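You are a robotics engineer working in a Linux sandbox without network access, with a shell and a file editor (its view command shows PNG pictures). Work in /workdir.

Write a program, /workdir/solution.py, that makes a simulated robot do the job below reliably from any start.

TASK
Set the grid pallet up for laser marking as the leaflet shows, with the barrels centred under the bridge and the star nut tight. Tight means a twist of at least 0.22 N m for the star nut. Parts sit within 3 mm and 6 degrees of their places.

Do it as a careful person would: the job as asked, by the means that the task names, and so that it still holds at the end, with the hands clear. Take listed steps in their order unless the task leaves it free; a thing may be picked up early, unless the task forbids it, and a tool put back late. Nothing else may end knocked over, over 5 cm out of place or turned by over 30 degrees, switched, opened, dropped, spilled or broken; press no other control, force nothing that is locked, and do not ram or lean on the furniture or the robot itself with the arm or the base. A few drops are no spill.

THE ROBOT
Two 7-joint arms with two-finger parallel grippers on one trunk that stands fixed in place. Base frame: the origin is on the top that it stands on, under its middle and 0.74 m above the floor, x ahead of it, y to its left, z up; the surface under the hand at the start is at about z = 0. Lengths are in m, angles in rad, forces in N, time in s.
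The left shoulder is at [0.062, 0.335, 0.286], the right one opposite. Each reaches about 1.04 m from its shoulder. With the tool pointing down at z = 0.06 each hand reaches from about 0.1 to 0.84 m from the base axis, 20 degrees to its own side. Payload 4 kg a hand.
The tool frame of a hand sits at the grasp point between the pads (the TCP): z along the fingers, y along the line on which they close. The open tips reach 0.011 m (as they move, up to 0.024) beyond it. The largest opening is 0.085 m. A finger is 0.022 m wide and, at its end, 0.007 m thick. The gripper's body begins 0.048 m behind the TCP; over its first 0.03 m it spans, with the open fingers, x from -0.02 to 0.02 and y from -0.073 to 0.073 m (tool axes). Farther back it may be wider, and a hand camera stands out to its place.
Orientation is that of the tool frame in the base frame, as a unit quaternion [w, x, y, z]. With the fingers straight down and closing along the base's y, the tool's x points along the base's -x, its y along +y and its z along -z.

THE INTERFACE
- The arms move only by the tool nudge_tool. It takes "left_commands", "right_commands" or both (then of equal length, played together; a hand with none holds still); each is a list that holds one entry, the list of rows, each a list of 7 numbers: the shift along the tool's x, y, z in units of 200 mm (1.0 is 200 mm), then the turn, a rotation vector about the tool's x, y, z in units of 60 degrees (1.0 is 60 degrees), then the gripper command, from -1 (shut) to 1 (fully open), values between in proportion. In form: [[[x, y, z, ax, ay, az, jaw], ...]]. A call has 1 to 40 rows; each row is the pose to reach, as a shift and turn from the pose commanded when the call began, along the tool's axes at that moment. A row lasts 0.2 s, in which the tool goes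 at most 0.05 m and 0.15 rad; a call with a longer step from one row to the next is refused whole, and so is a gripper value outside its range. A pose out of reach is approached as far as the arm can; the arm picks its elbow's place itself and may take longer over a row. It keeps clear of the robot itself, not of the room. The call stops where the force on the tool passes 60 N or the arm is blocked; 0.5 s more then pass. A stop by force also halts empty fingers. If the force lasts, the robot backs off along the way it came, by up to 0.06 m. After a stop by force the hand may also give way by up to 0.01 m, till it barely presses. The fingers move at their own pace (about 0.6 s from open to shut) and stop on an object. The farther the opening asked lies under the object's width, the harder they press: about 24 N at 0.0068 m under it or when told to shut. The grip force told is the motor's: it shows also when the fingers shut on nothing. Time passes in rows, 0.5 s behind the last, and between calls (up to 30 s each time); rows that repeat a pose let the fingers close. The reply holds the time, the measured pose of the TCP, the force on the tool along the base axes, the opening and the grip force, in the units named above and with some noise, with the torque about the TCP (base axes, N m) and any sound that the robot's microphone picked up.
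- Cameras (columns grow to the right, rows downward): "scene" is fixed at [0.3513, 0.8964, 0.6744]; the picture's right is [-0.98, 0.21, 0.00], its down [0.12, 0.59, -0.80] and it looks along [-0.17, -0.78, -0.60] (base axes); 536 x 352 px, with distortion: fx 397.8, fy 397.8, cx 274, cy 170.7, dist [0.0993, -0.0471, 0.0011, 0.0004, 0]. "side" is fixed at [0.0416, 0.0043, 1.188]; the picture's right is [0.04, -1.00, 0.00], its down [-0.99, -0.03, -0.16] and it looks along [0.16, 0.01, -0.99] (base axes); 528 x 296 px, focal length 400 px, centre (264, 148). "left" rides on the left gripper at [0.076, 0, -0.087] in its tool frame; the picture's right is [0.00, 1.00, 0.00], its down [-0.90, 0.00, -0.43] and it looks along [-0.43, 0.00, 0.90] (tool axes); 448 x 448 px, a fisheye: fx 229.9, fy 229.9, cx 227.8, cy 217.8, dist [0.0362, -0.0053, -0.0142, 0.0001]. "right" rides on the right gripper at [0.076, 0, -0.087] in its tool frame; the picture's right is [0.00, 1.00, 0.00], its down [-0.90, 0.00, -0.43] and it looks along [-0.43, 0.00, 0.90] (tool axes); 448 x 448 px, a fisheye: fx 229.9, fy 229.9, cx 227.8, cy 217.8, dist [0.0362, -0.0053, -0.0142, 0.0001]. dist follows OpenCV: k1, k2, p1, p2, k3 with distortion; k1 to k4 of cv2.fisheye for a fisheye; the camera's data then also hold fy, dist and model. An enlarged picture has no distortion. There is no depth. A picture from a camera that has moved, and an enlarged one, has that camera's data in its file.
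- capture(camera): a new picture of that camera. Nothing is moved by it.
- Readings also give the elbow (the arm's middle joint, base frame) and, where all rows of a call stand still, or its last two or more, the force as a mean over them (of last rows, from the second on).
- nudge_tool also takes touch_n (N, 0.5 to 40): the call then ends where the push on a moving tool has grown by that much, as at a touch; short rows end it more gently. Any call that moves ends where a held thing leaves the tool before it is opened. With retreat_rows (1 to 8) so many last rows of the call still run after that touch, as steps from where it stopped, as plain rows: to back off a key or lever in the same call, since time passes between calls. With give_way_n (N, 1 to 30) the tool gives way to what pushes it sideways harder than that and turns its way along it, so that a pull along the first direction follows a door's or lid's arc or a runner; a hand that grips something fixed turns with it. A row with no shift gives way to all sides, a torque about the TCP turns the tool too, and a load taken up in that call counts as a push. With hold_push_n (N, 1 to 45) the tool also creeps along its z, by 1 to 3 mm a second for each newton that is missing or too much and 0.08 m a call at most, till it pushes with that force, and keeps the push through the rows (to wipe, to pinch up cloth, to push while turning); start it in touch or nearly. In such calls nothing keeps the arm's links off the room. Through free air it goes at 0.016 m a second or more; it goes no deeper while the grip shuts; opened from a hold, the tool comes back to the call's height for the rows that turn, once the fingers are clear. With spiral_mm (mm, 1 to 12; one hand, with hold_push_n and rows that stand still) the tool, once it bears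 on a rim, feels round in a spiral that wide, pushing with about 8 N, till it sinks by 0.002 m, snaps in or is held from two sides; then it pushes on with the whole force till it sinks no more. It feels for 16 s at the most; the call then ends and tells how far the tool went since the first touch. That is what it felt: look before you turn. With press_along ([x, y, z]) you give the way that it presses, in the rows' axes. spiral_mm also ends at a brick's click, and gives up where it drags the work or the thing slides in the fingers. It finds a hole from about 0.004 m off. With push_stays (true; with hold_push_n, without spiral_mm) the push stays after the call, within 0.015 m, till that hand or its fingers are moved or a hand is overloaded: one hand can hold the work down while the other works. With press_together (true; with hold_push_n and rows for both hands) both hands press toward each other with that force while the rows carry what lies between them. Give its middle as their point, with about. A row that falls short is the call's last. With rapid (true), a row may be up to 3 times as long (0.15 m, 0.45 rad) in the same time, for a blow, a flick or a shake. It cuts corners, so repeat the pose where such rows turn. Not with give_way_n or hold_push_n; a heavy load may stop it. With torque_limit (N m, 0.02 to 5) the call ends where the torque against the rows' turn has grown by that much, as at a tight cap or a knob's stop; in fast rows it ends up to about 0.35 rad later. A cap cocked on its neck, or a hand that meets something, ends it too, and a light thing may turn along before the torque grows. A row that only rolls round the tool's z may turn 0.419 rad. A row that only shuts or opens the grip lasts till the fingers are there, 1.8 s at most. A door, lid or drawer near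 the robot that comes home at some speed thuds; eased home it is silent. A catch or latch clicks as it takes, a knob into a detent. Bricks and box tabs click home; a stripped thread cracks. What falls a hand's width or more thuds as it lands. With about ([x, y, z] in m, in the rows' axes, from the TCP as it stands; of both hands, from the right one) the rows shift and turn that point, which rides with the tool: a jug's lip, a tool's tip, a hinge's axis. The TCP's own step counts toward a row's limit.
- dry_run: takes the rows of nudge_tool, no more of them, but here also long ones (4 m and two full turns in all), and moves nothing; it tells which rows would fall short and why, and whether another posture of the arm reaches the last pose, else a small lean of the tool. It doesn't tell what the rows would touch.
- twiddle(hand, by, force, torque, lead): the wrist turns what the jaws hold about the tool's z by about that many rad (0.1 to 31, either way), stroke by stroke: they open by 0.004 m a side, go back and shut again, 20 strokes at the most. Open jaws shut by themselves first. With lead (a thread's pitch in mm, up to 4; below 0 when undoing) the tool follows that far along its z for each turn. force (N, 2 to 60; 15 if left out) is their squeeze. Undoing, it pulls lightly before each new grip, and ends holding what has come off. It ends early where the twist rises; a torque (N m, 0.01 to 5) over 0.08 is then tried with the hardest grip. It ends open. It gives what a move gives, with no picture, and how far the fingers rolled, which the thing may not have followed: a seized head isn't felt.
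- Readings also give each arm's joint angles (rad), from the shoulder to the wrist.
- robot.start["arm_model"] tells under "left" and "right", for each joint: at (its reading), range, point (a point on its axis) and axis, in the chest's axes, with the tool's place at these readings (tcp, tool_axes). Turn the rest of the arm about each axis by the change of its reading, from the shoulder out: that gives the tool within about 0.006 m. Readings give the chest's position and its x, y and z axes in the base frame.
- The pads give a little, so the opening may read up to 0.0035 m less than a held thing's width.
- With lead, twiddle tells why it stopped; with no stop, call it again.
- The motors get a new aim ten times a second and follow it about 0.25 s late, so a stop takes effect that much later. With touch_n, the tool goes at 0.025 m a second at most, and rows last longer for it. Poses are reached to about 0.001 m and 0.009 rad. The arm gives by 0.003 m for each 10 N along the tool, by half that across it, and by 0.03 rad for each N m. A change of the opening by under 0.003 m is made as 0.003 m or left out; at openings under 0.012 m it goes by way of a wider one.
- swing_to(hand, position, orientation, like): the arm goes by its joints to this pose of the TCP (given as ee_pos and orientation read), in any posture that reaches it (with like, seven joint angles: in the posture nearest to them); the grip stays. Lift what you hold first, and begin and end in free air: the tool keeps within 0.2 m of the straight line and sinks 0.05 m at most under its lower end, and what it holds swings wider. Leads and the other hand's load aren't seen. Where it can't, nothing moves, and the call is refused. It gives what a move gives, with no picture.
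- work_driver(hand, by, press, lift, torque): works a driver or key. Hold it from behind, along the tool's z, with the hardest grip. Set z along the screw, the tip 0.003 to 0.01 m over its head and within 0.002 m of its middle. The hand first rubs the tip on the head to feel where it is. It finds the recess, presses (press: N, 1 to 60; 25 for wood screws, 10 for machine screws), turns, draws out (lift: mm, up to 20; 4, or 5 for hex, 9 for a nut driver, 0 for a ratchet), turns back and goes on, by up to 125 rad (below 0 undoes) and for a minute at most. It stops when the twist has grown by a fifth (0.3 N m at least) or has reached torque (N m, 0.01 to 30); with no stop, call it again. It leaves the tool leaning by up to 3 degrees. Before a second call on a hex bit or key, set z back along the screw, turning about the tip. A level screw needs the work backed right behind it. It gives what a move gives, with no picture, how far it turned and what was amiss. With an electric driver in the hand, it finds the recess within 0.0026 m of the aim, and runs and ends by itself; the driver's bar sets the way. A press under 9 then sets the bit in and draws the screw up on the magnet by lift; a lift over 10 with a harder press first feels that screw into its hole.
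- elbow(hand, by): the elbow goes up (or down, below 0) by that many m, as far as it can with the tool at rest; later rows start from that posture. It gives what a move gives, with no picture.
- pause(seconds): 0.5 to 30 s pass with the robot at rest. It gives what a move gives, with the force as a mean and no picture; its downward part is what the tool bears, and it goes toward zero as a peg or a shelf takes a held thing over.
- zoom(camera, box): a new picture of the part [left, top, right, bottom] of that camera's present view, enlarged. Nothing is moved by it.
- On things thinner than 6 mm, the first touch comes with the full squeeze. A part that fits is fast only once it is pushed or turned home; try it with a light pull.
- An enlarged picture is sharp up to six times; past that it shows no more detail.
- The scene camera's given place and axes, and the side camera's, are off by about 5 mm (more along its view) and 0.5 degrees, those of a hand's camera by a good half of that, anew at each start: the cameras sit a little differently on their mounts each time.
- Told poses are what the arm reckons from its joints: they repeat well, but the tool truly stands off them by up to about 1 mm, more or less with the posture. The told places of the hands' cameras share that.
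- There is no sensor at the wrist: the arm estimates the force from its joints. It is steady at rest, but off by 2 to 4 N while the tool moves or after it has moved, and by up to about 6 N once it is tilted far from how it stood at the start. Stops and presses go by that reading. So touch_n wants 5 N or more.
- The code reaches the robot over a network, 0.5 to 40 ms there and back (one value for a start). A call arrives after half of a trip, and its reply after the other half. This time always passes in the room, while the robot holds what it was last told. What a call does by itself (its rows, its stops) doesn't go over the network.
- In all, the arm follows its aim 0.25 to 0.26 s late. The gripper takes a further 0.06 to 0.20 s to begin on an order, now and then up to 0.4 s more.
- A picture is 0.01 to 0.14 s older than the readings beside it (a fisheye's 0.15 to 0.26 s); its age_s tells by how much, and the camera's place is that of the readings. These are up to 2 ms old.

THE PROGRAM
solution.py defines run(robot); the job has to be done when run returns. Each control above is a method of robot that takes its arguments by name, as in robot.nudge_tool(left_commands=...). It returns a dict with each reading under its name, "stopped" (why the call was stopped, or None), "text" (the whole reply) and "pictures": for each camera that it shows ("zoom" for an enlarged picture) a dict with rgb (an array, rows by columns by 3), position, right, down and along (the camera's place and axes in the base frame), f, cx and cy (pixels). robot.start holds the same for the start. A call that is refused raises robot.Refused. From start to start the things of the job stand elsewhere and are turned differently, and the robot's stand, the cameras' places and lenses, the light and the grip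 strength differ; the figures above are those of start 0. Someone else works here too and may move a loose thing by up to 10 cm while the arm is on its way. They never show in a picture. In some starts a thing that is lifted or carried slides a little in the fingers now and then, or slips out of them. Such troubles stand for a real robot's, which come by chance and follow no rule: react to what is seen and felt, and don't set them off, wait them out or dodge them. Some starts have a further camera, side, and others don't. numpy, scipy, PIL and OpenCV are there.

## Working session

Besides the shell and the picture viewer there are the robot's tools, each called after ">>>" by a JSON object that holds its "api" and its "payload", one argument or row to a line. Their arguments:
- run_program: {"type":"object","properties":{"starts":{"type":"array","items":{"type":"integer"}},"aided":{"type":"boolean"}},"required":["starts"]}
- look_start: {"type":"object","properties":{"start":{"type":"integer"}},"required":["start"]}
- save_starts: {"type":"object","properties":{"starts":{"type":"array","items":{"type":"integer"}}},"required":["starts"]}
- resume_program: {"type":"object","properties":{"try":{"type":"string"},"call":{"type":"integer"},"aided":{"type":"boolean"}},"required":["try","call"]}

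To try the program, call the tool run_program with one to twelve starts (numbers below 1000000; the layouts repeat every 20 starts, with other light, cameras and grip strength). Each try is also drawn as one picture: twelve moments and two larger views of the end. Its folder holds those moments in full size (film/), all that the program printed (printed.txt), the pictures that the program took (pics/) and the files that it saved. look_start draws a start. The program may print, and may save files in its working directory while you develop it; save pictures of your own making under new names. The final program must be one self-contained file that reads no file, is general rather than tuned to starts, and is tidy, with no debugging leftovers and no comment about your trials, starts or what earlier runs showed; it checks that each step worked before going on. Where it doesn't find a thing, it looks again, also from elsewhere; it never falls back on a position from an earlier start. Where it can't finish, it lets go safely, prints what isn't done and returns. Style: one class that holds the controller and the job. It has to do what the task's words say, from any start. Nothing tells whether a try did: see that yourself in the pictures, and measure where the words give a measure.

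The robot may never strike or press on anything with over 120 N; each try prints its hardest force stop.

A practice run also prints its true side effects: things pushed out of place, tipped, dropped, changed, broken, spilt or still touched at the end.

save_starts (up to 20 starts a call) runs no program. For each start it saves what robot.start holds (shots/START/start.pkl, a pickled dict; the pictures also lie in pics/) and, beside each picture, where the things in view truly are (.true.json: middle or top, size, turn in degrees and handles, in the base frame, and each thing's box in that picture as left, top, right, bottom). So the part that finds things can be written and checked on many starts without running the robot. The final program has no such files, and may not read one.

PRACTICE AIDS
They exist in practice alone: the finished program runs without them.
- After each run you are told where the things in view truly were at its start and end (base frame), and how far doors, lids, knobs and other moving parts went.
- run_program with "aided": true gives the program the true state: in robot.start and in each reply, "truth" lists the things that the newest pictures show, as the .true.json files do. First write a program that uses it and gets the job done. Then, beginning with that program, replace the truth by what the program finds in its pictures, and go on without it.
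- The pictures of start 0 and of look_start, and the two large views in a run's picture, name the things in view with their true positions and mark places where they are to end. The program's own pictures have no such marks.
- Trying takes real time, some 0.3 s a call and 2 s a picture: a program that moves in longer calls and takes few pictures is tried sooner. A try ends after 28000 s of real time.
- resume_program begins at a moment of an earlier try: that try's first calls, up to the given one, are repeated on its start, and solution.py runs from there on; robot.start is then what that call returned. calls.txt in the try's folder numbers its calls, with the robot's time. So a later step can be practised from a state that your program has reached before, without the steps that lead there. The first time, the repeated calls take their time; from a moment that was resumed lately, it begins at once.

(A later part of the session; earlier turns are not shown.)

```bash
cd /workdir; cat build.sh dbg.py rf2.py fv.py x_tumble.py sm.py; ls runs | tail -20
```

```text
#!/bin/bash
cd /workdir; cat src/a_head.py src/b_parts.py src/c_vision.py src/d_job.py > solution.py
[ "$1" = final ] || cat dbg.py $1 >> solution.py
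python3 -c "import ast;ast.parse(open('solution.py').read())"; wc -l solution.py

# ===== dev only
import pickle as _pk, time as _tm, sys as _sys
np.set_printoptions(precision=1,suppress=True,linewidth=200)
_J=[None]; _FITS=[]; _TRUTH={}; _SEEK=[]; _Q=[0]
_F=open('log.txt','w')
def _log(*a): print('%6.1f'%_J[0].readings['clock'],*a,file=_F,flush=True)
def _yaw(P): return np.degrees(heading(P))
def _desc(k,P): return '%s yaw %.1f tilt %.1f'%(apply(P,k.middle)*1e3,_yaw(P),np.degrees(np.arccos(np.clip(P[2,2],-1,1))))
def _true(k,P,tr):
    tr=[t for t in tr or [] if t['name']==k.name]
    if not tr: return ''
    t=min(tr,key=lambda t:np.linalg.norm(apply(P,k.middle)-t['centre']))
    return '| true %s yaw %s tilt %s'%(np.array(t['centre'])*1e3,t['yaw'],t['tilt'])
def _pk1(p): return dict(data=p.data,pose=p.pose,gain=_J[0].gain[p.hand],blinds=p.blinds,hand=p.hand)
_fit0=fit
def fit(pictures,kind,guess,frame,span,trust):
    P,sh=_fit0(pictures,kind,guess,frame,span,trust)
    if _Q[0]: return P,sh
    st=step_between(frame,P@np.linalg.inv(guess)@frame)*1e3
    _log('   fit#%d'%len(_FITS),kind.name[-6:],'x%d'%len(pictures) if len(pictures)>1 else '','share %.2f'%sh,'step',st,'' if kind is PALLET else _desc(kind,P)+_true(kind,P,_TRUTH.get('t')))
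    _FITS.append(dict(_pk1(pictures[0]),all=[_pk1(p) for p in pictures],kind=kind.name,guess=guess,frame=frame,span=span,trust=trust,P=P,share=sh,truth=_TRUTH.get('t'),clock=_J[0].readings['clock']))
    return P,sh
_loc0=locate
def locate(pictures,kind,centre,solid):
    _Q[0]=1; P,sh=_loc0(pictures,kind,centre,solid); _Q[0]=0
    _log('   locate#%d'%len(_FITS),kind.name[-6:],'at',centre*1e3,'share %.2f'%sh,_desc(kind,P)+_true(kind,P,_TRUTH.get('t')))
    _FITS.append(dict(_pk1(pictures[0]),all=[_pk1(p) for p in pictures],kind=kind.name,centre=centre,solid=solid,P=P,share=sh,truth=_TRUTH.get('t'),clock=_J[0].readings['clock']))
    return P,sh
class _R:
    def __init__(s,r): s.r=r; s.start=r.start; s.Refused=r.Refused
    def __getattr__(s,n):
        def f(**kw):
            try: r=getattr(s.r,n)(**kw)
            except s.r.Refused as x: _log('REFUSED',n,str(x)[:200]); raise
            if n=='swing_to' and r['stopped']: _log('SWINGSTOP',r['stopped'][:200])
            if r.get('truth') and n in('zoom','capture'): _TRUTH['t']=r['truth']['things'] if isinstance(r['truth'],dict) else r['truth']
            o={k:v for k,v in kw.items() if 'commands' not in k and k not in('position','orientation','like')}
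            if n=='twiddle' or 'spiral_mm' in kw: h=kw.get('hand') or ('left' if 'left_commands' in kw else 'right'); _log('  ',n,np.array(r[h+'_ee_pos'])*1e3,'F',r[h+'_wrist_force'],'w %.1f'%(r[h+'_width']*1e3),(r['stopped'] or '')[:75],[(k[-14:],v) for k,v in r.items() if 'since' in k or 'rolled' in k or 'sound' in k])
            elif n=='nudge_tool' and (r['stopped'] or 'touch_n' in kw or 'sound' in r['text'].lower()):
                h='left' if 'left_commands' in kw else 'right'
                _log('   nudge',o,'->',(r['stopped'] or '').replace('stopped in ','').replace('the force on the tool changed by as much as was asked','TOUCH').split(';')[0],np.array(r[h+'_ee_pos'])*1e3,'F',r[h+'_wrist_force'],'w %.1f'%(r[h+'_width']*1e3),[l for l in r['text'].split('\n') if 'sound' in l.lower()] or '')
            return r
        return f
def _wrap(name,after,before=None):
    f0=getattr(PalletJob,name)
    def f(s,*a,**k):
        if before: before(s,a)
        t=_tm.process_time(); r=f0(s,*a,**k); after(s,a,k,r,_tm.process_time()-t); return r
    setattr(PalletJob,name,f)
def _parts(s): return ' '.join('%s%s%s'%(x.kind.name.split()[-1][:2],np.int32(middle_of(x)*1e3),'' if not x.turns and x.flat else 'T%d%s'%(x.turns,'' if x.flat else 't')) for x in s.things if not x.placed)
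_wrap('next_move',lambda s,a,k,r,t:_log('  NOPLAN',a[0].kind.name) if r is None else _log('  plan',a[0].kind.name,'FINAL' if r.step else 'DETOUR %s'%(r.goal[:2,3]*1e3),'cost %.1f'%r.cost,r.hand,'lean %.2f>%.2f'%(lean_of(r.pick),lean_of(r.goal@r.grip)),'w %d open %d'%(r.width*1e3,r.opening*1e3),'grip',r.grip[:3,3]*1e3,'q7 %.1f'%s.posture(r.hand,r.pick)[5],'%.1f'%s.posture(r.hand,r.goal@r.grip)[5],'cpu %.1f'%t))
_wrap('find_bench',lambda s,a,k,r,t:_log('parts',_parts(s)))
def _sk(s,a): _SEEK.append(dict(kind=a[0].name,pics=[_pk1(p) for p in a[1]],centre=a[2],reach=a[3],truth=_TRUTH.get('t'),boxes=s.on_bench(),out=s.keep_out+s.tall,pallet=s.pallet,clock=s.readings['clock'])); _log('SEEK#%d'%(len(_SEEK)-1),a[0].name,'truth',[(np.int32(np.array(t['centre'])*1e3).tolist(),t['yaw'],t['tilt']) for t in _TRUTH.get('t') or [] if t['name']==a[0].name])
_wrap('seek',lambda s,a,k,r,t:_log('   sought',_parts(s)[:60]),_sk)
_wrap('travel',lambda s,a,k,r,t:(r and np.linalg.norm(s.elbow(a[0],a[1])-s.readings[a[0]+'_elbow'])<0.2) or _log('  TRAVEL',a[0],r,step_between(s.tool(a[0]),a[1])*1e3,'elbow z %.2f off %.2f'%(s.readings[a[0]+'_elbow'][2],np.linalg.norm(s.elbow(a[0],a[1])-s.readings[a[0]+'_elbow']))))
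_wrap('travel',lambda s,a,k,r,t:_log('   Q',a[0],s.readings[a[0]+'_joint angles'][:3],'model %.2f %.2f'%tuple(s.posture(a[0],s.tool(a[0]))[:2]*(-SIDE[a[0]],1))))
_wrap('swing',lambda s,a,k,r,t:_log('UNWIND',a[0],r,s.readings[a[0]+'_joint angles'][:3]),lambda s,a:_log('   before',s.readings[a[0]+'_joint angles'][:3]))
_wrap('settle',lambda s,a,k,r,t:_log('   settle',step_between(s.tool(a[0]),a[1])*1e3))
_wrap('lower',lambda s,a,k,r,t:_log('   lower left %.1f'%(r*1e3)))
_wrap('set_jaws',lambda s,a,k,r,t:_log('   jaws %.1f -> %.1f'%(a[1]*1e3,s.readings[a[0]+'_width']*1e3),'N',s.readings[a[0]+'_finger_force']))
_wrap('work_on',lambda s,a,k,r,t:a[0].thing and _log('PUT',a[0].kind.name,'tries',a[0].tries))
_wrap('recover',lambda s,a,k,r,t:0,lambda s,a:_log('SLIP',s.held.kind.name,'tool',s.tool(a[0])[:3,3]*1e3))
_wrap('lose',lambda s,a,k,r,t:0,lambda s,a:_log('LOST',a[0].kind.name,'at',middle_of(a[0])*1e3))
_wrap('lay_aside',lambda s,a,k,r,t:0,lambda s,a:_log('ASIDE',s.held.kind.name))
_wrap('review',lambda s,a,k,r,t:0,lambda s,a:_log('REVIEW'))
_wrap('tighten',lambda s,a,k,r,t:0,lambda s,a:_log('   seat z %.1f'%((s.held.pose[2,3]+(s.tool(a[0])-s.tool(a[0])@np.linalg.inv(s.held.grip))[2,3])*1e3)))
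_wrap('push_out',lambda s,a,k,r,t:_log('DRAG',a[0].kind.name,r,'to',middle_of(a[0])*1e3,'cpu %.1f'%t))
def _dump(): _pk.dump(_FITS,open('fits.pkl','wb')); _pk.dump(_SEEK,open('seek.pkl','wb'))
def run(robot):
    j=PalletJob(_R(robot)); _J[0]=j
    try: j.run()
    except Exception:
        import traceback; traceback.print_exc(file=_sys.stdout)
    _dump()
exec(open('fv.py').read().split("if __name__")[0])
FF=load(sys.argv[1])
for i in sys.argv[2:]:
    F=FF[int(i)]; k=KS[F['kind']]; pics=[pic_of(p) for p in F['all']]
    P,sh=fit(pics,k,F['guess'],F['frame'],F['span'],F['trust'])
    print(i,k.name,'old %.2f new %.2f'%(F['share'],sh),np.round(apply(F['P'],k.middle)*1e3,1),np.round(apply(P,k.middle)*1e3,1))
# view fits: python3 fv.py run cols scale idx...
exec(open('vt.py').read())
def load(run):
    return pickle.load(open(glob.glob('runs/%s*/fits.pkl'%run)[0],'rb'))
KS={k.name:k for k in [k for k,_ in KIT]+[PALLET]}
def pic_of(F):
    d=F['data']; rgb=np.float32(d['rgb']*F['gain'])
    return SimpleNamespace(rgb=rgb,pose=F['pose'],f=d['f'],cx=d['cx'],cy=d['cy'],fisheye=d['dist'] if d.get('model')=='fisheye' else None,maps=colour_maps(rgb,F["pose"][2,3]/d["f"]),blinds=F['blinds'],data=d,hand=F['hand'])
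if __name__=='__main__':
    FF=load(sys.argv[1]); s=float(sys.argv[3])
    tile([draw(pic_of(FF[int(i)]),KS[FF[int(i)]['kind']],FF[int(i)]['P'],'%s %.2f'%(i,FF[int(i)]['share']),s) for i in sys.argv[4:]],int(sys.argv[2]))

def run(robot):
    j=PalletJob(_R(robot)); _J[0]=j
    rng=np.random.default_rng(int(robot.start['pictures']['left']['rgb'].sum()))
    done=set(); w0=PalletJob.work_on; n0=PalletJob.next_move
    def work_on(s,step):
        k=step.kind
        if step.tries>9: raise RuntimeError("harness gave up")
        if k in (VEE,NEST,BRIDGE) and id(step) not in done and [t for t in s.things if t.kind is k]:
            done.add(id(step)); final=int(rng.choice([2,2,3])); step.tries=1
            for r in (1,final):
                thing=[t for t in s.things if t.kind is k]
                if not thing: break
                thing=thing[0]
                def nm(s,t,st):
                    p=s.plan(t,{h:s.free_spots(h,t,k.rests[r]) for h in HANDS},{h:s.obstacles(h,but=t) for h in HANDS},k.jaws); _log('  harness plan %.1f'%p.cost); return p if p.cost<20 else None
                PalletJob.next_move=nm
                try: w0(s,step)
                finally: PalletJob.next_move=n0
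            thing=[t for t in s.things if t.kind is k]
            _log('INJECT',k.name,'rest',final,[t.turns for t in thing])
            if thing: s.lose(thing[0])
            step.tries=1
            return
        return w0(s,step)
    PalletJob.work_on=work_on
    try: j.run()
    except Exception:
        import traceback; traceback.print_exc(file=_sys.stdout)
    _dump()
# summary of runs: python3 sm.py 018 [-v]
import sys,glob,re
for f in sorted(glob.glob('runs/%s*/log.txt'%sys.argv[1]),key=lambda f:int(f.split('start')[1].split('/')[0])):
    L=open(f).read().split('\n'); ev=[]; el=0
    for l in L:
        w=l.split()
        if len(w)<2: continue
        if w[1]=='TRAVEL' and w[3]=='True': el=max(el,float(w[-1])); continue
        if w[1]=='TRAVEL' and 'INJECT' in ev[-1:][0:1].__repr__(): continue
        if w[1] in('SLIP','LOST','ASIDE','TRAVEL','NOPLAN','INJECT','REFUSED','SWINGSTOP','DRAG') or w[1]=='UNWIND' and float(w[0])>30: ev.append('%s:%s@%d'%(w[1],w[3][:3] if w[1]!='TRAVEL' else w[3],float(w[0])))
        elif w[1]=='plan' and 'DETOUR' in l and not (ev and ev[-1].startswith('DET')): ev.append('DET@%d'%float(w[0]))
        elif w[1]=='nudge_tool': ev.append('SPIRAL@%d'%float(w[0]))
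        elif w[1].startswith('locate'): ev.append('loc'+re.search(r'share (\S+)',l)[1][1:])
        elif '-l' in sys.argv and w[1].startswith('fit') and float(re.search(r'share (\S+)',l)[1])<0.42: ev.append('low:%s%s%s'%(w[1][3:],w[2][-3:],re.search(r'share (\S+)',l)[1][1:]))
        elif w[1]=='nudge' and "'touch_n': 14" in l: ev.append('PUSH@%d'%float(w[0]))
        elif w[1]=='nudge' and 'touch_n' not in l: ev.append('STOP@%d'%float(w[0]))
    n=sum(l.split()[1:2]==['PUT'] for l in L); pr=open(f.replace('log.txt','printed.txt')).read().strip()
    print(f.split('/')[1],'put',n,'elb',el,'t',L[-2].split()[0],' '.join(ev),pr[-300:])
046_start170
046_start180
046_start181
046_start182
046_start183
046_start184
046_start185
046_start186
046_start187
046_start188
047_start189
047_start190
047_start191
047_start192
048_start189
048_start191
048_start193
048_start194
048_start195
048_start196
```

```bash
cd /workdir; cp -r src src_v12; cat vt.py | head -40; grep -n "vee\|block\|INJECT\|plan\|LOST\|PUT" runs/048_start191/log.txt | sed -n 1,140p | cut -c1-200
```

```text
import pickle,glob,time,sys
exec(open('src/a_head.py').read()+open('src/b_parts.py').read()+open('src/c_vision.py').read())
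from PIL import Image
from ortho import tile
np.set_printoptions(precision=2,suppress=True,linewidth=170)
def mk(p,C=np.eye(4),gain=1):
    T=np.eye(4); T[:3]=np.c_[p['right'],p['down'],p['along'],p['position']]
    rgb=np.float32(p['rgb']*gain)
    return SimpleNamespace(rgb=rgb,pose=T@C,f=p['f'],cx=p['cx'],cy=p['cy'],fisheye=p['dist'] if p.get('model')=='fisheye' else None,tool=p['tool'],width=p.get('width',0.085),maps=colour_maps(rgb,T[2,3]/p["f"]),hand=p['hand'],blinds=finger_boxes(p['tool'],p.get('width',0.085)))
def draw(pic,kind,pose,txt='',s=1):
    im=cv2.resize(np.uint8(np.clip(pic.rgb,0,255)),None,fx=s,fy=s,interpolation=cv2.INTER_CUBIC)
    pts,n=outline(pic,kind,pose)
    for q in project(pic,apply(pose,pts)): cv2.circle(im,tuple(np.int32(((q+0.5)*s-0.5)*16)),10,(255,0,255),-1,cv2.LINE_AA,4)
    cv2.putText(im,txt,(3,14),0,0.5,(255,255,0)); return im
def calib(pics,pal):
    obs=[]
    H=np.c_[GRID*MM,np.full(24,TOP)]
    for p in pics:
        T,sh=fit(p,PALLET,pal,pal,(0.014,0.014,0,0,0,0.06),(0.02,0.02,0.02,0.03,0.03,0.1))
        obs.append((p,apply(np.linalg.inv(p.pose)@T,H),sh))
    def res(x):
        P=apply(shift(x[6],x[7])@turn('z',x[8]),H); out=[]
        for p,c,_ in obs:
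            T=p.pose@twist(x[:6]); d=c@T[:3,:3].T
            out.append((T[:3,3]+d*((TOP-T[2,3])/d[:,2:])-P)[:,:2].ravel()/MM)
        return np.r_[np.concatenate(out),x[:3]/0.004,x[3:6]/0.006]
    s=least_squares(res,np.r_[np.zeros(6),pal[:2,3],0],x_scale=1e-3)
    p=pics[0]; g=np.median(colour_at(p,apply(pal,H+[0.02,0.02,0])),axis=0)
    return twist(s.x[:6]),s.x,s.fun.std(),[o[2] for o in obs],g.mean()/g
31:  99.9   plan locating pin FINAL cost 0.4 left lean -0.00>-0.00 w 12 open 32 grip [ 0.  0. 42.] q7 -1.0 0.2 cpu 0.9
35: 110.1   plan locating pin FINAL cost 0.3 left lean -0.00>-0.00 w 12 open 32 grip [-0. -0. 42.] q7 -1.0 0.2 cpu 0.6
51: 137.8 PUT locating pin tries 2
52: 137.8   plan locating pin FINAL cost 0.8 right lean -0.00>-0.00 w 12 open 32 grip [ 0.  0. 42.] q7 1.9 -0.7 cpu 1.7
57: 153.2   plan locating pin FINAL cost 0.5 right lean -0.00>-0.00 w 12 open 32 grip [-0.  0. 42.] q7 1.9 -0.7 cpu 0.7
73: 179.1 PUT locating pin tries 2
74: 179.1   plan locating pin FINAL cost 0.7 left lean -0.00>-0.00 w 12 open 32 grip [ 0.  0. 42.] q7 -0.9 0.0 cpu 0.5
79: 191.9   plan locating pin FINAL cost 0.2 left lean -0.00>0.00 w 12 open 32 grip [ 0. -0. 42.] q7 -0.9 0.0 cpu 0.3
95: 218.8 PUT locating pin tries 2
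96: 218.8   plan locating pin FINAL cost 1.6 left lean -0.00>-0.00 w 12 open 32 grip [ 0.  0. 44.] q7 2.1 0.1 cpu 1.6
100: 226.0   plan locating pin FINAL cost 1.3 left lean -0.00>0.00 w 12 open 32 grip [-0. -0. 44.] q7 2.1 0.1 cpu 1.2
123: 262.7 LOST locating pin at [ 309.  -140.4   23. ]
152: 290.1   plan locating pin DETOUR [ 200. -137.] cost 5.1 left lean 0.70>-0.87 w 12 open 32 grip [-21.4   0.   -5.6] q7 0.0 2.6 cpu 1.5
157: 320.8   plan locating pin DETOUR [ 200. -137.] cost 4.6 left lean 0.70>-0.87 w 12 open 32 grip [-21.4   0.   -5.6] q7 0.1 2.6 cpu 1.7
173: 345.2   plan locating pin FINAL cost 0.4 left lean -0.00>0.00 w 12 open 32 grip [ 0.  0. 42.] q7 1.5 0.1 cpu 0.6
177: 350.0   plan locating pin FINAL cost 0.3 left lean -0.00>0.00 w 12 open 32 grip [ 0.  0. 42.] q7 1.5 0.1 cpu 0.5
193: 377.2 PUT locating pin tries 4
194: 377.2   harness plan 3.2
197: 392.1    fit#81  block  share 0.85 step [  1.1   1.4  -0.1  -0.    0.1 -16.2] [499.1 146.4  13.9] yaw -4.0 tilt 0.0| true [500. 147.  14.] yaw -4.0 tilt 0
198: 392.1    fit#82  block  share 0.86 step [-0.   0.  -0.1 -0.   0.1 -0.1] [499.1 146.4  13.7] yaw -4.0 tilt 0.0| true [500. 147.  14.] yaw -4.0 tilt 0
199: 392.1   harness plan 2.8
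203: 401.3    fit#83  block  share 0.87 step [-0.6 -0.2 -0.   0.   0.1 -0.2] [498.5 146.3  13.8] yaw -4.0 tilt 0.0| true [499. 146.  14.] yaw -4.0 tilt 0
204: 401.3    fit#84  block  share 0.87 step [-0.   0.  -0.   0.   0.1 -0.2] [498.5 146.3  13.8] yaw -4.1 tilt 0.0| true [499. 146.  14.] yaw -4.0 tilt 0
207: 408.8    fit#85  block  share 0.88 step [-0.4 -0.3 -0.1  0.2 11.5 -0. ] [419.9 123.4  99. ] yaw 90.9 tilt 90.3| true [420. 123.  99.] yaw -17.0 tilt 90
208: 408.8    fit#86  block  share 0.89 step [ 0.7  0.  -0.1 -0.3  0.1 -1.7] [419.9 124.   98.9] yaw 87.1 tilt 90.3| true [420. 123.  99.] yaw -17.0 tilt 90
213: 417.0    fit#87  block  share 0.89 step [ 0.  -0.  -0.1 -0.8  0.1  0.6] [420.  123.   73.9] yaw -98.7 tilt 90.0| true [421. 122.  74.] yaw 90.0 tilt 90
214: 417.0    fit#88  block  share 0.89 step [-0.   0.  -0.  -0.  -0.8 -0.5] [420.1 123.   73.9] yaw -99.9 tilt 89.9| true [421. 122.  74.] yaw 90.0 tilt 90
215: 417.0   harness plan 5.2
217: 424.2    fit#89  block  share 0.90 step [ 0.1 -1.1 -0.2  1.1 -0.3  0.6] [420.1 121.9  73.7] yaw 64.3 tilt 90.0| true [421. 122.  74.] yaw 90.0 tilt 90
218: 424.2    fit#90  block  share 0.91 step [-0.   0.1 -0.1  0.2 -0.4 -0.8] [420.  121.9  73.6] yaw 77.4 tilt 90.0| true [421. 122.  74.] yaw 90.0 tilt 90
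219: 424.2   harness plan 5.0
223: 433.3    fit#91  block  share 0.80 step [-0.1 -0.5 -0.   0.7  0.2 -0.9] [420.  121.4  73.7] yaw 94.5 tilt 90.0| true [420. 122.  74.] yaw 91.0 tilt 90
224: 433.3    fit#92  block  share 0.80 step [ 0.1 -0.  -0.   0.1 -0.6 -1.4] [420.1 121.4  73.7] yaw 99.0 tilt 90.1| true [420. 122.  74.] yaw 91.0 tilt 90
228: 437.8 SLIP vee block tool [231.2 167.1 120.2]
229: 438.7 LOST vee block at [420. 123.  20.]
235: 454.1 SEEK#1 vee block truth [([306, 258, 20], -120.0, 90)]
240: 469.2    locate#93  block at [307.2 259.1  20. ] share 0.49 [305.3 258.   19.1] yaw 59.7 tilt 92.7| true [306. 258.  20.] yaw -120.0 tilt 90
241: 469.2    fit#94  block  share 0.43 step [ 0.1  0.2 -0.1 -1.5 -0.5 -1.4] [305.7 258.   19.1] yaw 59.6 tilt 91.1| true [306. 258.  20.] yaw -120.0 tilt 90
242: 469.2    fit#95  block  share 0.68 step [-0.2 -0.8 -0.1  0.   0.2  0.5] [305.4 257.   19.2] yaw 59.7 tilt 91.2| true [306. 258.  20.] yaw -120.0 tilt 90
243: 469.2    fit#96  block  share 0.37 step [-0.2 -0.  -0.1 -0.4 -0.4  0.9] [305.4 257.8  19.2] yaw 59.7 tilt 91.1| true [306. 258.  20.] yaw -120.0 tilt 90
244: 469.2    fit#97  block x3 share 0.50 step [-1.6 -1.3 -0.7  7.7 19.  12.4] [305.6 257.8  19.3] yaw 59.7 tilt 91.2| true [306. 258.  20.] yaw -120.0 tilt 90
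245: 469.2    fit#98  block  share 0.21 step [-0.1 -0.1  0.  -0.1 -0.1  0.5] [303.7 263.5  17.3] yaw 59.7 tilt 0.3| true [306. 258.  20.] yaw -120.0 tilt 90
246: 469.2    fit#99  block  share 0.06 step [ 0.3 -0.2  0.   0.4 -0.1 -3.5] [304.1 263.3  17.3] yaw 59.5 tilt 0.3| true [306. 258.  20.] yaw -120.0 tilt 90
247: 469.2    fit#100  block  share 0.21 step [ 0.2  0.3  0.   0.6  0.  -0.6] [303.9 263.8  17.3] yaw 59.6 tilt 0.3| true [306. 258.  20.] yaw -120.0 tilt 90
248: 469.2    fit#101  block x3 share 0.16 step [-1.5  2.4  3.3  0.9  4.8 12. ] [303.7 263.5  17.3] yaw 59.7 tilt 0.3| true [306. 258.  20.] yaw -120.0 tilt 90
249: 469.2    fit#102  block  share 0.24 step [-0.7  0.6 -0.  -3.6  2.  11.7] [306.1 268.5  10.2] yaw 59.9 tilt 179.6| true [306. 258.  20.] yaw -120.0 tilt 90
250: 469.2    fit#103  block  share 0.05 step [ 0.  -0.   0.  -0.3  0.1  0.9] [306.9 267.8  10.3] yaw 59.2 tilt 179.4| true [306. 258.  20.] yaw -120.0 tilt 90
251: 469.2    fit#104  block  share 0.32 step [-0.7 -1.  -0.2 -4.4  1.6  3. ] [306.2 266.9  10. ] yaw 59.4 tilt 179.6| true [306. 258.  20.] yaw -120.0 tilt 90
252: 469.2    fit#105  block x3 share 0.20 step [ 1.7  6.8 -3.7  9.2 -5.7  3.9] [306.9 267.9  10.3] yaw 59.2 tilt 179.4| true [306. 258.  20.] yaw -120.0 tilt 90
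254: 469.2 INJECT vee block rest 2 [2]
255: 469.2 LOST vee block at [305.6 257.8  20. ]
260: 494.6 SEEK#2 vee block truth [([306, 258, 20], -120.0, 90)]
265: 508.8    locate#106  block at [305.6 257.8  20. ] share 0.48 [305.3 258.1  19.4] yaw 59.7 tilt 92.5| true [306. 258.  20.] yaw -120.0 tilt 90
266: 508.8    fit#107  block  share 0.44 step [ 0.1  0.1 -0.2 -1.7  0.5 -1. ] [305.9 257.8  19.5] yaw 59.6 tilt 90.0| true [306. 258.  20.] yaw -120.0 tilt 90
267: 508.8    fit#108  block  share 0.67 step [ 0.1 -0.6 -0.1 -0.3  0.6  0.9] [305.9 257.1  19.5] yaw 59.7 tilt 90.1| true [306. 258.  20.] yaw -120.0 tilt 90
268: 508.8    fit#109  block  share 0.37 step [-0.1  0.1 -0.2 -1.   0.   0.9] [305.7 257.8  19.4] yaw 59.7 tilt 90.0| true [306. 258.  20.] yaw -120.0 tilt 90
269: 508.8    fit#110  block x3 share 0.49 step [ 0.2 -0.1 -0.4 -1.6  1.7 12.3] [305.8 257.7  19.6] yaw 59.7 tilt 90.0| true [306. 258.  20.] yaw -120.0 tilt 90
270: 508.8    fit#111  block  share 0.18 step [-0.2 -0.6 -0.  -0.6  0.8  0.4] [297.8 253.2  17.6] yaw 59.6 tilt 0.1| true [306. 258.  20.] yaw -120.0 tilt 90
271: 508.8    fit#112  block  share 0.10 step [-0.2  0.1 -0.   0.7  0.1 -3.8] [297.8 253.9  17.6] yaw 59.3 tilt 0.2| true [306. 258.  20.] yaw -120.0 tilt 90
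272: 508.8    fit#113  block  share 0.25 step [ 1.   1.9 -0.1  2.8 -1.9 -2. ] [299.  255.6  17.5] yaw 59.4 tilt 0.3| true [306. 258.  20.] yaw -120.0 tilt 90
273: 508.8    fit#114  block x3 share 0.17 step [-3.6 -4.   3.6  0.  -2.7 10. ] [298.  253.8  17.6] yaw 59.5 tilt 0.2| true [306. 258.  20.] yaw -120.0 tilt 90
274: 508.8    fit#115  block  share 0.24 step [-0.7  1.2  0.   9.5 -6.4 -8.6] [306.1 268.6  10.7] yaw 59.7 tilt 179.6| true [306. 258.  20.] yaw -120.0 tilt 90
275: 508.8    fit#116  block  share 0.05 step [-0.2  0.2 -0.   0.6 -0.5 -2.7] [306.5 267.6  10.5] yaw 60.1 tilt 179.1| true [306. 258.  20.] yaw -120.0 tilt 90
276: 508.8    fit#117  block  share 0.32 step [-0.2 -0.2 -0.1 -1.8  0.9  0.8] [306.5 267.2  10.4] yaw 60.3 tilt 178.9| true [306. 258.  20.] yaw -120.0 tilt 90
277: 508.8    fit#118  block x3 share 0.20 step [  5.1   9.6  -3.5 -16.1   3.6  22.3] [306.7 267.4  10.5] yaw 60.2 tilt 179.1| true [306. 258.  20.] yaw -120.0 tilt 90
280: 508.8   plan vee block DETOUR [366. 263.] cost 5.7 left lean 0.60>-0.97 w 28 open 48 grip [29.8 19.5 14. ] q7 -0.2 -2.8 cpu 0.8
284: 533.8    fit#119  block  share 0.63 step [-2.4 -5.  -0.1  0.1  0.5  7.5] [303.4 252.7  19.9] yaw 60.1 tilt 90.0| true [306. 258.  20.] yaw -120.0 tilt 90
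285: 533.8    fit#120  block  share 0.63 step [-0.   0.  -0.1  0.5  0.2 -0.1] [303.4 252.7  19.9] yaw 60.1 tilt 90.1| true [306. 258.  20.] yaw -120.0 tilt 90
286: 533.8   plan vee block DETOUR [366. 263.] cost 5.5 left lean 0.60>-0.97 w 28 open 48 grip [29.8 19.5 14. ] q7 -0.2 -2.8 cpu 0.7
290: 541.6    fit#121  block  share 0.69 step [ 2.5 -0.3 -0.   0.6 -0.2  2.3] [304.9 254.6  19.9] yaw 60.2 tilt 90.0| true [306. 258.  20.] yaw -120.0 tilt 90
291: 541.6    fit#122  block  share 0.71 step [-0.1 -0.1 -0.2  0.5  0.   1.6] [304.9 254.5  19.7] yaw 60.3 tilt 90.1| true [306. 258.  20.] yaw -120.0 tilt 90
293: 548.8    fit#123  block  share 0.91 step [-1.1  0.4  1.6 -1.9 -8.2  0.7] [379.5 262.7  99.7] yaw 11.7 tilt 90.3| true [379. 263. 101.] yaw -139.0 tilt 90
294: 548.8    fit#124  block  share 0.92 step [ 0.  -0.2  0.1 -0.5 -0.8  1. ] [379.5 262.5  99.8] yaw 17.8 tilt 90.3| true [379. 263. 101.] yaw -139.0 tilt 90
299: 556.8    fit#125  block  share 0.86 step [ 0.7 -1.  -0.2  1.7  0.   4.6] [380.7 262.   73.8] yaw 90.2 tilt 90.0| true [381. 263.  74.] yaw 176.0 tilt 90
300: 556.8    fit#126  block  share 0.88 step [ 0.1  0.  -0.2  0.  -1.4 -0.6] [380.7 262.2  73.6] yaw 90.2 tilt 90.0| true [381. 263.  74.] yaw 176.0 tilt 90
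301: 556.8   plan vee block DETOUR [380. 263.] cost 6.5 left lean 0.60>-0.97 w 40 open 60 grip [-19.5  -0.   27.1] q7 -0.1 2.9 cpu 1.1
303: 564.0    fit#127  block  share 0.94 step [-1.3 -0.1  0.2  0.2 -1.  -5.5] [379.4 261.9  74. ] yaw 61.5 tilt 89.9| true [381. 263.  74.] yaw 176.0 tilt 90
304: 564.0    fit#128  block  share 0.94 step [ 0.  -0.1  0.1 -0.6 -0.5  0.5] [379.5 261.9  74. ] yaw 48.6 tilt 89.9| true [381. 263.  74.] yaw 176.0 tilt 90
305: 564.0   plan vee block DETOUR [380. 263.] cost 6.2 left lean 0.60>-0.97 w 40 open 60 grip [-19.5   0.   27.2] q7 -0.1 2.9 cpu 1.1
309: 575.4    fit#129  block  share 0.94 step [ 0.1 -0.1  0.   0.3 -0.2  0. ] [379.5 261.8  74. ] yaw 13.1 tilt 89.9| true [381. 263.  74.] yaw -171.0 tilt 90
310: 575.4    fit#130  block  share 0.94 step [-0.  -0.   0.   0.2 -0.3  0.5] [379.5 261.8  74. ] yaw 19.3 tilt 89.9| true [381. 263.  74.] yaw -171.0 tilt 90
313: 584.2    fit#131  block  share 0.16 step [-0.2  0.   1.4  0.   1.4 -0.3] [379.1 263.2  40.4] yaw -135.4 tilt 0.3| true [419. 303.  31.] yaw 45.0 tilt 160
314: 584.2    fit#132  block  share 0.32 step [-52.8   0.1   0.   -0.   -0.1   2.4] [416.8 300.2  40.4] yaw -135.3 tilt 0.3| true [419. 303.  31.] yaw 45.0 tilt 160
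319: 592.3    fit#133  block  share 0.79 step [-2.7 -1.4  0.  -0.1  0.1 -3.1] [377.3 261.6  14. ] yaw -135.2 tilt 0.0| true [419. 303.  31.] yaw 45.0 tilt 160
320: 592.3    fit#134  block  share 0.79 step [ 0.   0.   0.1  0.  -0.1 -0.1] [377.3 261.6  14.1] yaw -135.2 tilt 0.0| true [419. 303.  31.] yaw 45.0 tilt 160
321: 592.3   plan vee block FINAL cost 1.2 left lean -0.12>-0.12 w 40 open 60 grip [-1.9  0.  30.4] q7 2.4 0.6 cpu 0.3
323: 597.0    fit#135  block  share 0.66 step [ 2.5  2.5  0.1 -0.1  0.1 -1.7] [379.8 264.2  14.2] yaw -135.3 tilt 0.0| true [419. 303.  31.] yaw 45.0 tilt 160
324: 597.0    fit#136  block  share 0.66 step [ 0.  -0.   0.1 -0.  -0.1 -0.2] [379.8 264.2  14.3] yaw -135.3 tilt 0.0| true [419. 303.  31.] yaw 45.0 tilt 160
325: 597.0   plan vee block FINAL cost 1.1 left lean -0.00>0.00 w 40 open 60 grip [ 0.  -0.  29.2] q7 2.2 0.5 cpu 0.2
329: 605.4    fit#137  block  share 0.43 step [-1.1 -0.9  0.  -0.1 -0.2  1. ] [379.9 265.6  14.2] yaw -135.2 tilt 0.0| true [380. 264.  14.] yaw 45.0 tilt 180
330: 605.4    fit#138  block  share 0.43 step [ 0.1  0.2  0.  -0.1 -0.   7.1] [380.  265.5  14.2] yaw -134.8 tilt 0.0| true [380. 264.  14.] yaw 45.0 tilt 180
332: 613.8    fit#139  block  share 0.66 step [-0.1  1.4  7.6  0.  11.8  0.5] [ 390.3 -240.7  124.9] yaw -89.9 tilt 0.5| true [ 391. -242.  118.] yaw 90.0 tilt 180
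333: 613.8    fit#140  block  share 0.66 step [-0.   0.   0.   0.   0.2 -0.3] [ 390.4 -240.7  124.9] yaw -89.9 tilt 0.6| true [ 391. -242.  118.] yaw 90.0 tilt 180
342: 645.2    fit#142  block  share 0.56 step [-0.4 -0.2  0.1  0.  -0.1 25.9] [ 388.3 -240.1   34.1] yaw -88.5 tilt 0.0| true [ 389. -240.   34.] yaw 91.0 tilt 180
343: 645.2    fit#143  block  share 0.56 step [-0.  -0.   0.1  0.1  0.  -0. ] [ 388.3 -240.1   34.2] yaw -88.5 tilt 0.0| true [ 389. -240.   34.] yaw 91.0 tilt 180
344: 645.2 PUT vee block tries 5
345: 645.2   harness plan 5.3
349: 651.4   harness plan 5.0
365: 676.2   harness plan 4.6
371: 691.4   harness plan 4.3
387: 718.6 INJECT plate nest rest 2 [2]
388: 718.6 LOST plate nest at [399.2 122.8  29.4]
408: 757.8   plan plate nest DETOUR [386.8 123. ] cost 3.9 right lean -0.60>0.97 w 20 open 40 grip [10.1 19.9 10. ] q7 -2.1 0.2 cpu 0.4
414: 790.3   plan plate nest DETOUR [386.8 123. ] cost 3.3 right lean -0.60>0.97 w 20 open 40 grip [10.1 19.9 10. ] q7 -2.1 0.2 cpu 0.3
430: 817.1   plan plate nest DETOUR [400. 123.] cost 6.1 left lean 0.60>-0.97 w 38 open 57 grip [-19.8   0.   27.3] q7 -0.3 2.8 cpu 1.0
436: 829.5   plan plate nest DETOUR [400. 123.] cost 5.7 left lean 0.60>-0.97 w 38 open 57 grip [-19.8   0.   27.3] q7 -0.3 2.8 cpu 1.0
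452: 857.0   plan plate nest FINAL cost 0.6 left lean -0.00>0.00 w 38 open 57 grip [ 0.   0.  27.5] q7 1.8 0.5 cpu 0.1
457: 862.0   plan plate nest FINAL cost 0.4 left lean -0.00>0.00 w 38 open 57 grip [ 0.   0.  27.5] q7 1.8 0.5 cpu 0.1
473: 888.2 PUT plate nest tries 5
474: 888.2   plan blank tag FINAL cost 2.2 right lean 0.12>0.12 w 50 open 70 grip [ 1.8  0.  16.8] q7 0.6 -0.7 cpu 0.2
480: 899.9   plan blank tag FINAL cost 2.0 right lean 0.12>0.12 w 50 open 70 grip [ 1.8  0.  16.8] q7 0.6 -0.7 cpu 0.2
500: 949.9 PUT blank tag tries 2
501: 949.9   plan sensor barrel FINAL cost 3.3 right lean 0.25>0.25 w 18 open 38 grip [30.4  0.  21.9] q7 -0.6 0.1 cpu 1.0
506: 955.9   plan sensor barrel FINAL cost 2.9 right lean 0.25>0.25 w 18 open 38 grip [30.4  0.  21.9] q7 -0.5 0.1 cpu 1.0
523: 981.4   plan sensor barrel FINAL cost 3.5 right lean 0.25>0.25 w 18 open 38 grip [30.4 -0.  21.9] q7 0.1 0.1 cpu 1.5
528: 985.2   plan sensor barrel FINAL cost 3.5 right lean 0.25>0.25 w 18 open 38 grip [30.4  0.  21.9] q7 0.1 0.1 cpu 1.7
545:1009.0 PUT sensor barrel tries 3
546:1009.0   plan sensor barrel FINAL cost 3.1 right lean 0.25>0.25 w 18 open 38 grip [30.4  0.  21.9] q7 -0.5 0.2 cpu 1.2
551:1014.3   plan sensor barrel FINAL cost 2.9 right lean 0.25>0.25 w 18 open 38 grip [30.4  0.  21.9] q7 -0.4 0.2 cpu 1.4
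568:1041.3 PUT sensor barrel tries 2
604:1071.0 LOST sensor barrel at [ 393.2 -270.1   57.3]
639:1120.8 LOST sensor barrel at [ 389.9 -210.    57.4]
653:1148.2   plan sensor barrel FINAL cost 7.9 left lean -0.25>-0.25 w 18 open 38 grip [-30.4   0.   21.9] q7 -1.4 -1.3 cpu 8.2
659:1180.7   plan sensor barrel FINAL cost 7.5 left lean -0.25>-0.25 w 18 open 38 grip [-30.4   0.   21.9] q7 -1.4 -1.3 cpu 7.2
675:1216.2   plan sensor barrel FINAL cost 16.5 left lean -0.25>-0.25 w 18 open 38 grip [-30.4   0.   21.9] q7 -1.3 -1.3 cpu 4.7
679:1223.2   plan sensor barrel FINAL cost 15.5 left lean -0.25>-0.25 w 18 open 38 grip [-30.4   0.   21.9] q7 -1.3 -1.3 cpu 5.4
697:1254.3    nudge {} -> row 1 (left hand): the arm was blocked (hand on something outside) [ 362.  -272.5   71. ] F [1.5, 2.7, 0.3] w 17.6 
706:1271.4    nudge {} -> row 1 (left hand): the arm was blocked (hand on something outside) [ 362.8 -271.4   71. ] F [-2.1, 3.7, -0.2] w 17.6 
```

```bash
cd /workdir; python3 fv.py 048_start191 4 0.8 94 95 96 119 121 133 135 137 139 142 81 83; cp m.png m1.png; grep -n "vee\|block\|INJECT\|LOST\|PUT\|TRAVEL\|UNWIND\|ASIDE\|REFUSED\|nudge" runs/048_start189/log.txt | cut -c1-220 | tail -50
```

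```text
157: 311.1 LOST vee block at [120.7 138.3  19.9]
158: 314.4   TRAVEL right True [ 0.5  0.4 -0.3 -0.  -0.   5.7] elbow z 0.52 off 0.27
162: 325.9 SEEK#0 vee block truth [([120, 138, 20], 0.0, 90)]
165: 339.5   TRAVEL right True [-0.2  0.2 -0.1  0.4 -4.   5.1] elbow z 0.50 off 0.29
167: 340.5    locate#60  block at [118.7 132.3  20. ] share 0.47 [119.4 139.9  20.4] yaw -179.8 tilt 84.0| true [120. 138.  20.] yaw 0.0 tilt 90
168: 340.5    fit#61  block  share 0.26 step [-0.1  0.1 -0.1  0.1 -2.1 -2.3] [119.4 130.8  19.5] yaw 0.1 tilt 91.9| true [120. 138.  20.] yaw 0.0 tilt 90
169: 340.5    fit#62  block  share 0.29 step [-0.2 -0.2 -0.2 -0.1 -0.2  1. ] [119.3 130.5  19.4] yaw 0.3 tilt 91.8| true [120. 138.  20.] yaw 0.0 tilt 90
170: 340.5    fit#63  block  share 0.26 step [ 0.1  0.6 -0.   4.3 -2.7 11. ] [119.7 131.4  19.6] yaw 0.9 tilt 92.1| true [120. 138.  20.] yaw 0.0 tilt 90
171: 340.5    fit#64  block x3 share 0.27 step [  0.8  -1.6  -0.4  32.3  -2.6 -49.9] [119.5 130.7  19.6] yaw 0.2 tilt 91.8| true [120. 138.  20.] yaw 0.0 tilt 90
172: 340.5    fit#65  block  share 0.25 step [ 0.   0.  -0.  -0.3 -0.4 -0.5] [114.9 131.9  13.3] yaw 0.2 tilt 0.3| true [120. 138.  20.] yaw 0.0 tilt 90
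173: 340.5    fit#66  block  share 0.22 step [ 0.  -0.  -0.   0.  -0.3  0.4] [114.8 131.8  13.3] yaw 0.3 tilt 0.3| true [120. 138.  20.] yaw 0.0 tilt 90
174: 340.5    fit#67  block  share 0.14 step [ 0.  -3.1 -0.2  0.6 -1.5  7.2] [114.9 128.7  13.1] yaw 0.7 tilt 0.3| true [120. 138.  20.] yaw 0.0 tilt 90
175: 340.5    fit#68  block x3 share 0.20 step [ -3.8  -2.5  -0.7  -4.6  -2.5 -49.9] [114.8 131.8  13.3] yaw 0.2 tilt 0.3| true [120. 138.  20.] yaw 0.0 tilt 90
176: 340.5    fit#69  block  share 0.06 step [ 0.1 -1.3 -0.1 -0.5 -0.4  1.1] [125.4 146.   16.4] yaw 0.2 tilt 179.3| true [120. 138.  20.] yaw 0.0 tilt 90
177: 340.5    fit#70  block  share 0.03 step [-0.  -0.8  0.1  1.6 -0.8 -1.4] [125.3 146.5  16.6] yaw 0.1 tilt 179.1| true [120. 138.  20.] yaw 0.0 tilt 90
178: 340.5    fit#71  block  share 0.38 step [ 0.   0.1  0.   1.9 -0.2  1.1] [125.4 147.4  16.5] yaw 0.2 tilt 179.1| true [120. 138.  20.] yaw 0.0 tilt 90
179: 340.5    fit#72  block x3 share 0.16 step [  6.7  13.    2.5  13.1   2.9 -51.7] [125.4 147.3  16.5] yaw 0.1 tilt 179.2| true [120. 138.  20.] yaw 0.0 tilt 90
181: 340.5   plan vee block DETOUR [129.9 147.9] cost 5.3 right lean -0.60>0.97 w 28 open 48 grip [10.1 19.5 14. ] q7 -2.5 0.2 cpu 0.3
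182: 356.1   TRAVEL right True [ 0.2  0.2 -0.3  2.9  5.2 -5.3] elbow z 0.36 off 0.33
184: 357.1    fit#73  block  share 0.41 step [ 1.1  0.3 -0.  -0.  -0.  -0.2] [120.5 140.2  20.4] yaw -179.8 tilt 84.0| true [120. 138.  20.] yaw 0.0 tilt 90
185: 357.1    fit#74  block  share 0.41 step [ 0.  -0.  -0.   0.   0.   0.1] [120.5 140.2  20.4] yaw -179.8 tilt 84.0| true [120. 138.  20.] yaw 0.0 tilt 90
186: 357.1   plan vee block DETOUR [129.9 147.9] cost 5.2 right lean -0.60>0.97 w 28 open 48 grip [10.1 19.5 14. ] q7 -2.5 0.2 cpu 0.3
188: 359.1    nudge {'touch_n': 8} ->  [110.1 140.2  40.1] F [0.2, 0.3, -0.6] w 48.5 
190: 364.4    fit#75  block  share 0.85 step [-0.1  0.7 -0.   0.   0.  -0.3] [120.6 139.5  20.4] yaw -179.8 tilt 90.0| true [119. 139.  20.] yaw 0.0 tilt 90
191: 364.4    fit#76  block  share 0.86 step [ 0.1  0.1 -0.   0.   0.  -3.1] [120.5 139.4  20.4] yaw -180.0 tilt 90.0| true [119. 139.  20.] yaw 0.0 tilt 90
192: 374.6   TRAVEL right True [-0.3 -0.6  0.1  1.4 -5.5 -0.9] elbow z 0.46 off 0.27
194: 375.6    fit#77  block  share 0.80 step [-0.2  0.4  0.2  0.1  0.6 -0.1] [119.8 137.9 110.9] yaw -61.4 tilt 89.9| true [119. 139. 110.] yaw 127.0 tilt 90
195: 375.6    fit#78  block  share 0.86 step [-7.6 -1.8 -0.1 -0.2  0.  -6. ] [114.6 143.7 110.9] yaw -64.2 tilt 89.9| true [119. 139. 110.] yaw 127.0 tilt 90
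197: 377.6    nudge {'touch_n': 6} -> row 14 (right hand): TOUCH [133.8 123.4  65.7] F [1.5, -0.2, -3.4] w 28.0 
200: 385.2    fit#79  block  share 0.86 step [ -0.6  -0.    0.1  -0.4  -0.1 -15.5] [119.4 138.   74.1] yaw -76.8 tilt 90.0| true [120. 136.  74.] yaw -138.0 tilt 90
201: 385.2    fit#80  block  share 0.86 step [ 0.1  0.1  0.1  0.  -0.4 -0.2] [119.5 137.9  74.2] yaw -74.7 tilt 90.0| true [120. 136.  74.] yaw -138.0 tilt 90
202: 385.2   plan vee block DETOUR [409.9 447.9] cost 2.9 left lean -0.12>-0.12 w 40 open 60 grip [-47.4  -0.   12.9] q7 -2.3 -0.6 cpu 15.3
205: 412.7    fit#81  block  share 0.83 step [ 1.  -2.3 -0.2  0.2 -0.9 12.4] [120.5 135.7  73.9] yaw -9.6 tilt 90.0| true [120. 136.  74.] yaw -138.0 tilt 90
206: 412.7    fit#82  block  share 0.84 step [ 0.  -0.  -0.2  0.1 -0.5  0.1] [120.5 135.6  73.7] yaw -4.7 tilt 90.1| true [120. 136.  74.] yaw -138.0 tilt 90
207: 412.7   plan vee block DETOUR [429.9 427.9] cost 2.6 left lean -0.12>-0.12 w 40 open 60 grip [-47.4   0.   12.9] q7 -2.3 -0.7 cpu 14.0
209: 428.2    nudge {'touch_n': 8} ->  [121.6 136.3 120.9] F [-1.1, -2.1, 2.3] w 60.5 
211: 435.0    fit#83  block  share 0.77 step [-0.3 -0.4 -0.1  2.2  0.2 -1. ] [120.5 135.3  73.8] yaw 124.9 tilt 90.0| true [120. 136.  74.] yaw -34.0 tilt 90
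212: 435.0    fit#84  block  share 0.80 step [ 0.1  0.1 -0.1  0.2 -1.6 -2.2] [120.3 135.2  73.7] yaw 127.2 tilt 90.0| true [120. 136.  74.] yaw -34.0 tilt 90
214: 449.9 UNWIND left True [-0.501, -0.017, 0.599]
216: 462.0 UNWIND left True [-0.466, -0.016, 0.63]
218: 464.5 UNWIND left True [-0.14, 0.098, 0.054]
219: 467.0   TRAVEL left False [-2.9 -0.3  6.8  0.6 -1.5  0.2] elbow z 0.69 off 0.01
221: 467.0 ASIDE vee block
223: 477.2 UNWIND left True [-0.848, 0.0, 0.251]
225: 488.3 UNWIND left True [-0.801, -0.007, 0.3]
227: 490.5 UNWIND left True [-0.36, 0.093, -0.098]
228: 492.9   TRAVEL left False [ -6.9   0.5  12.1  -5.6 -21.3   1.2] elbow z 0.69 off 0.01
230: 492.9 ASIDE vee block
231: 498.0    nudge {} -> row 12 (left hand): the held thing left the tool [318.8 550.9 242.8] F [2.0, -3.9, 0.9] w 0.0 
233: 504.3    nudge {'touch_n': 6} -> row 27 (left hand): TOUCH [421.5 417.5  25.1] F [-0.1, -4.6, 0.6] w 0.0 
```

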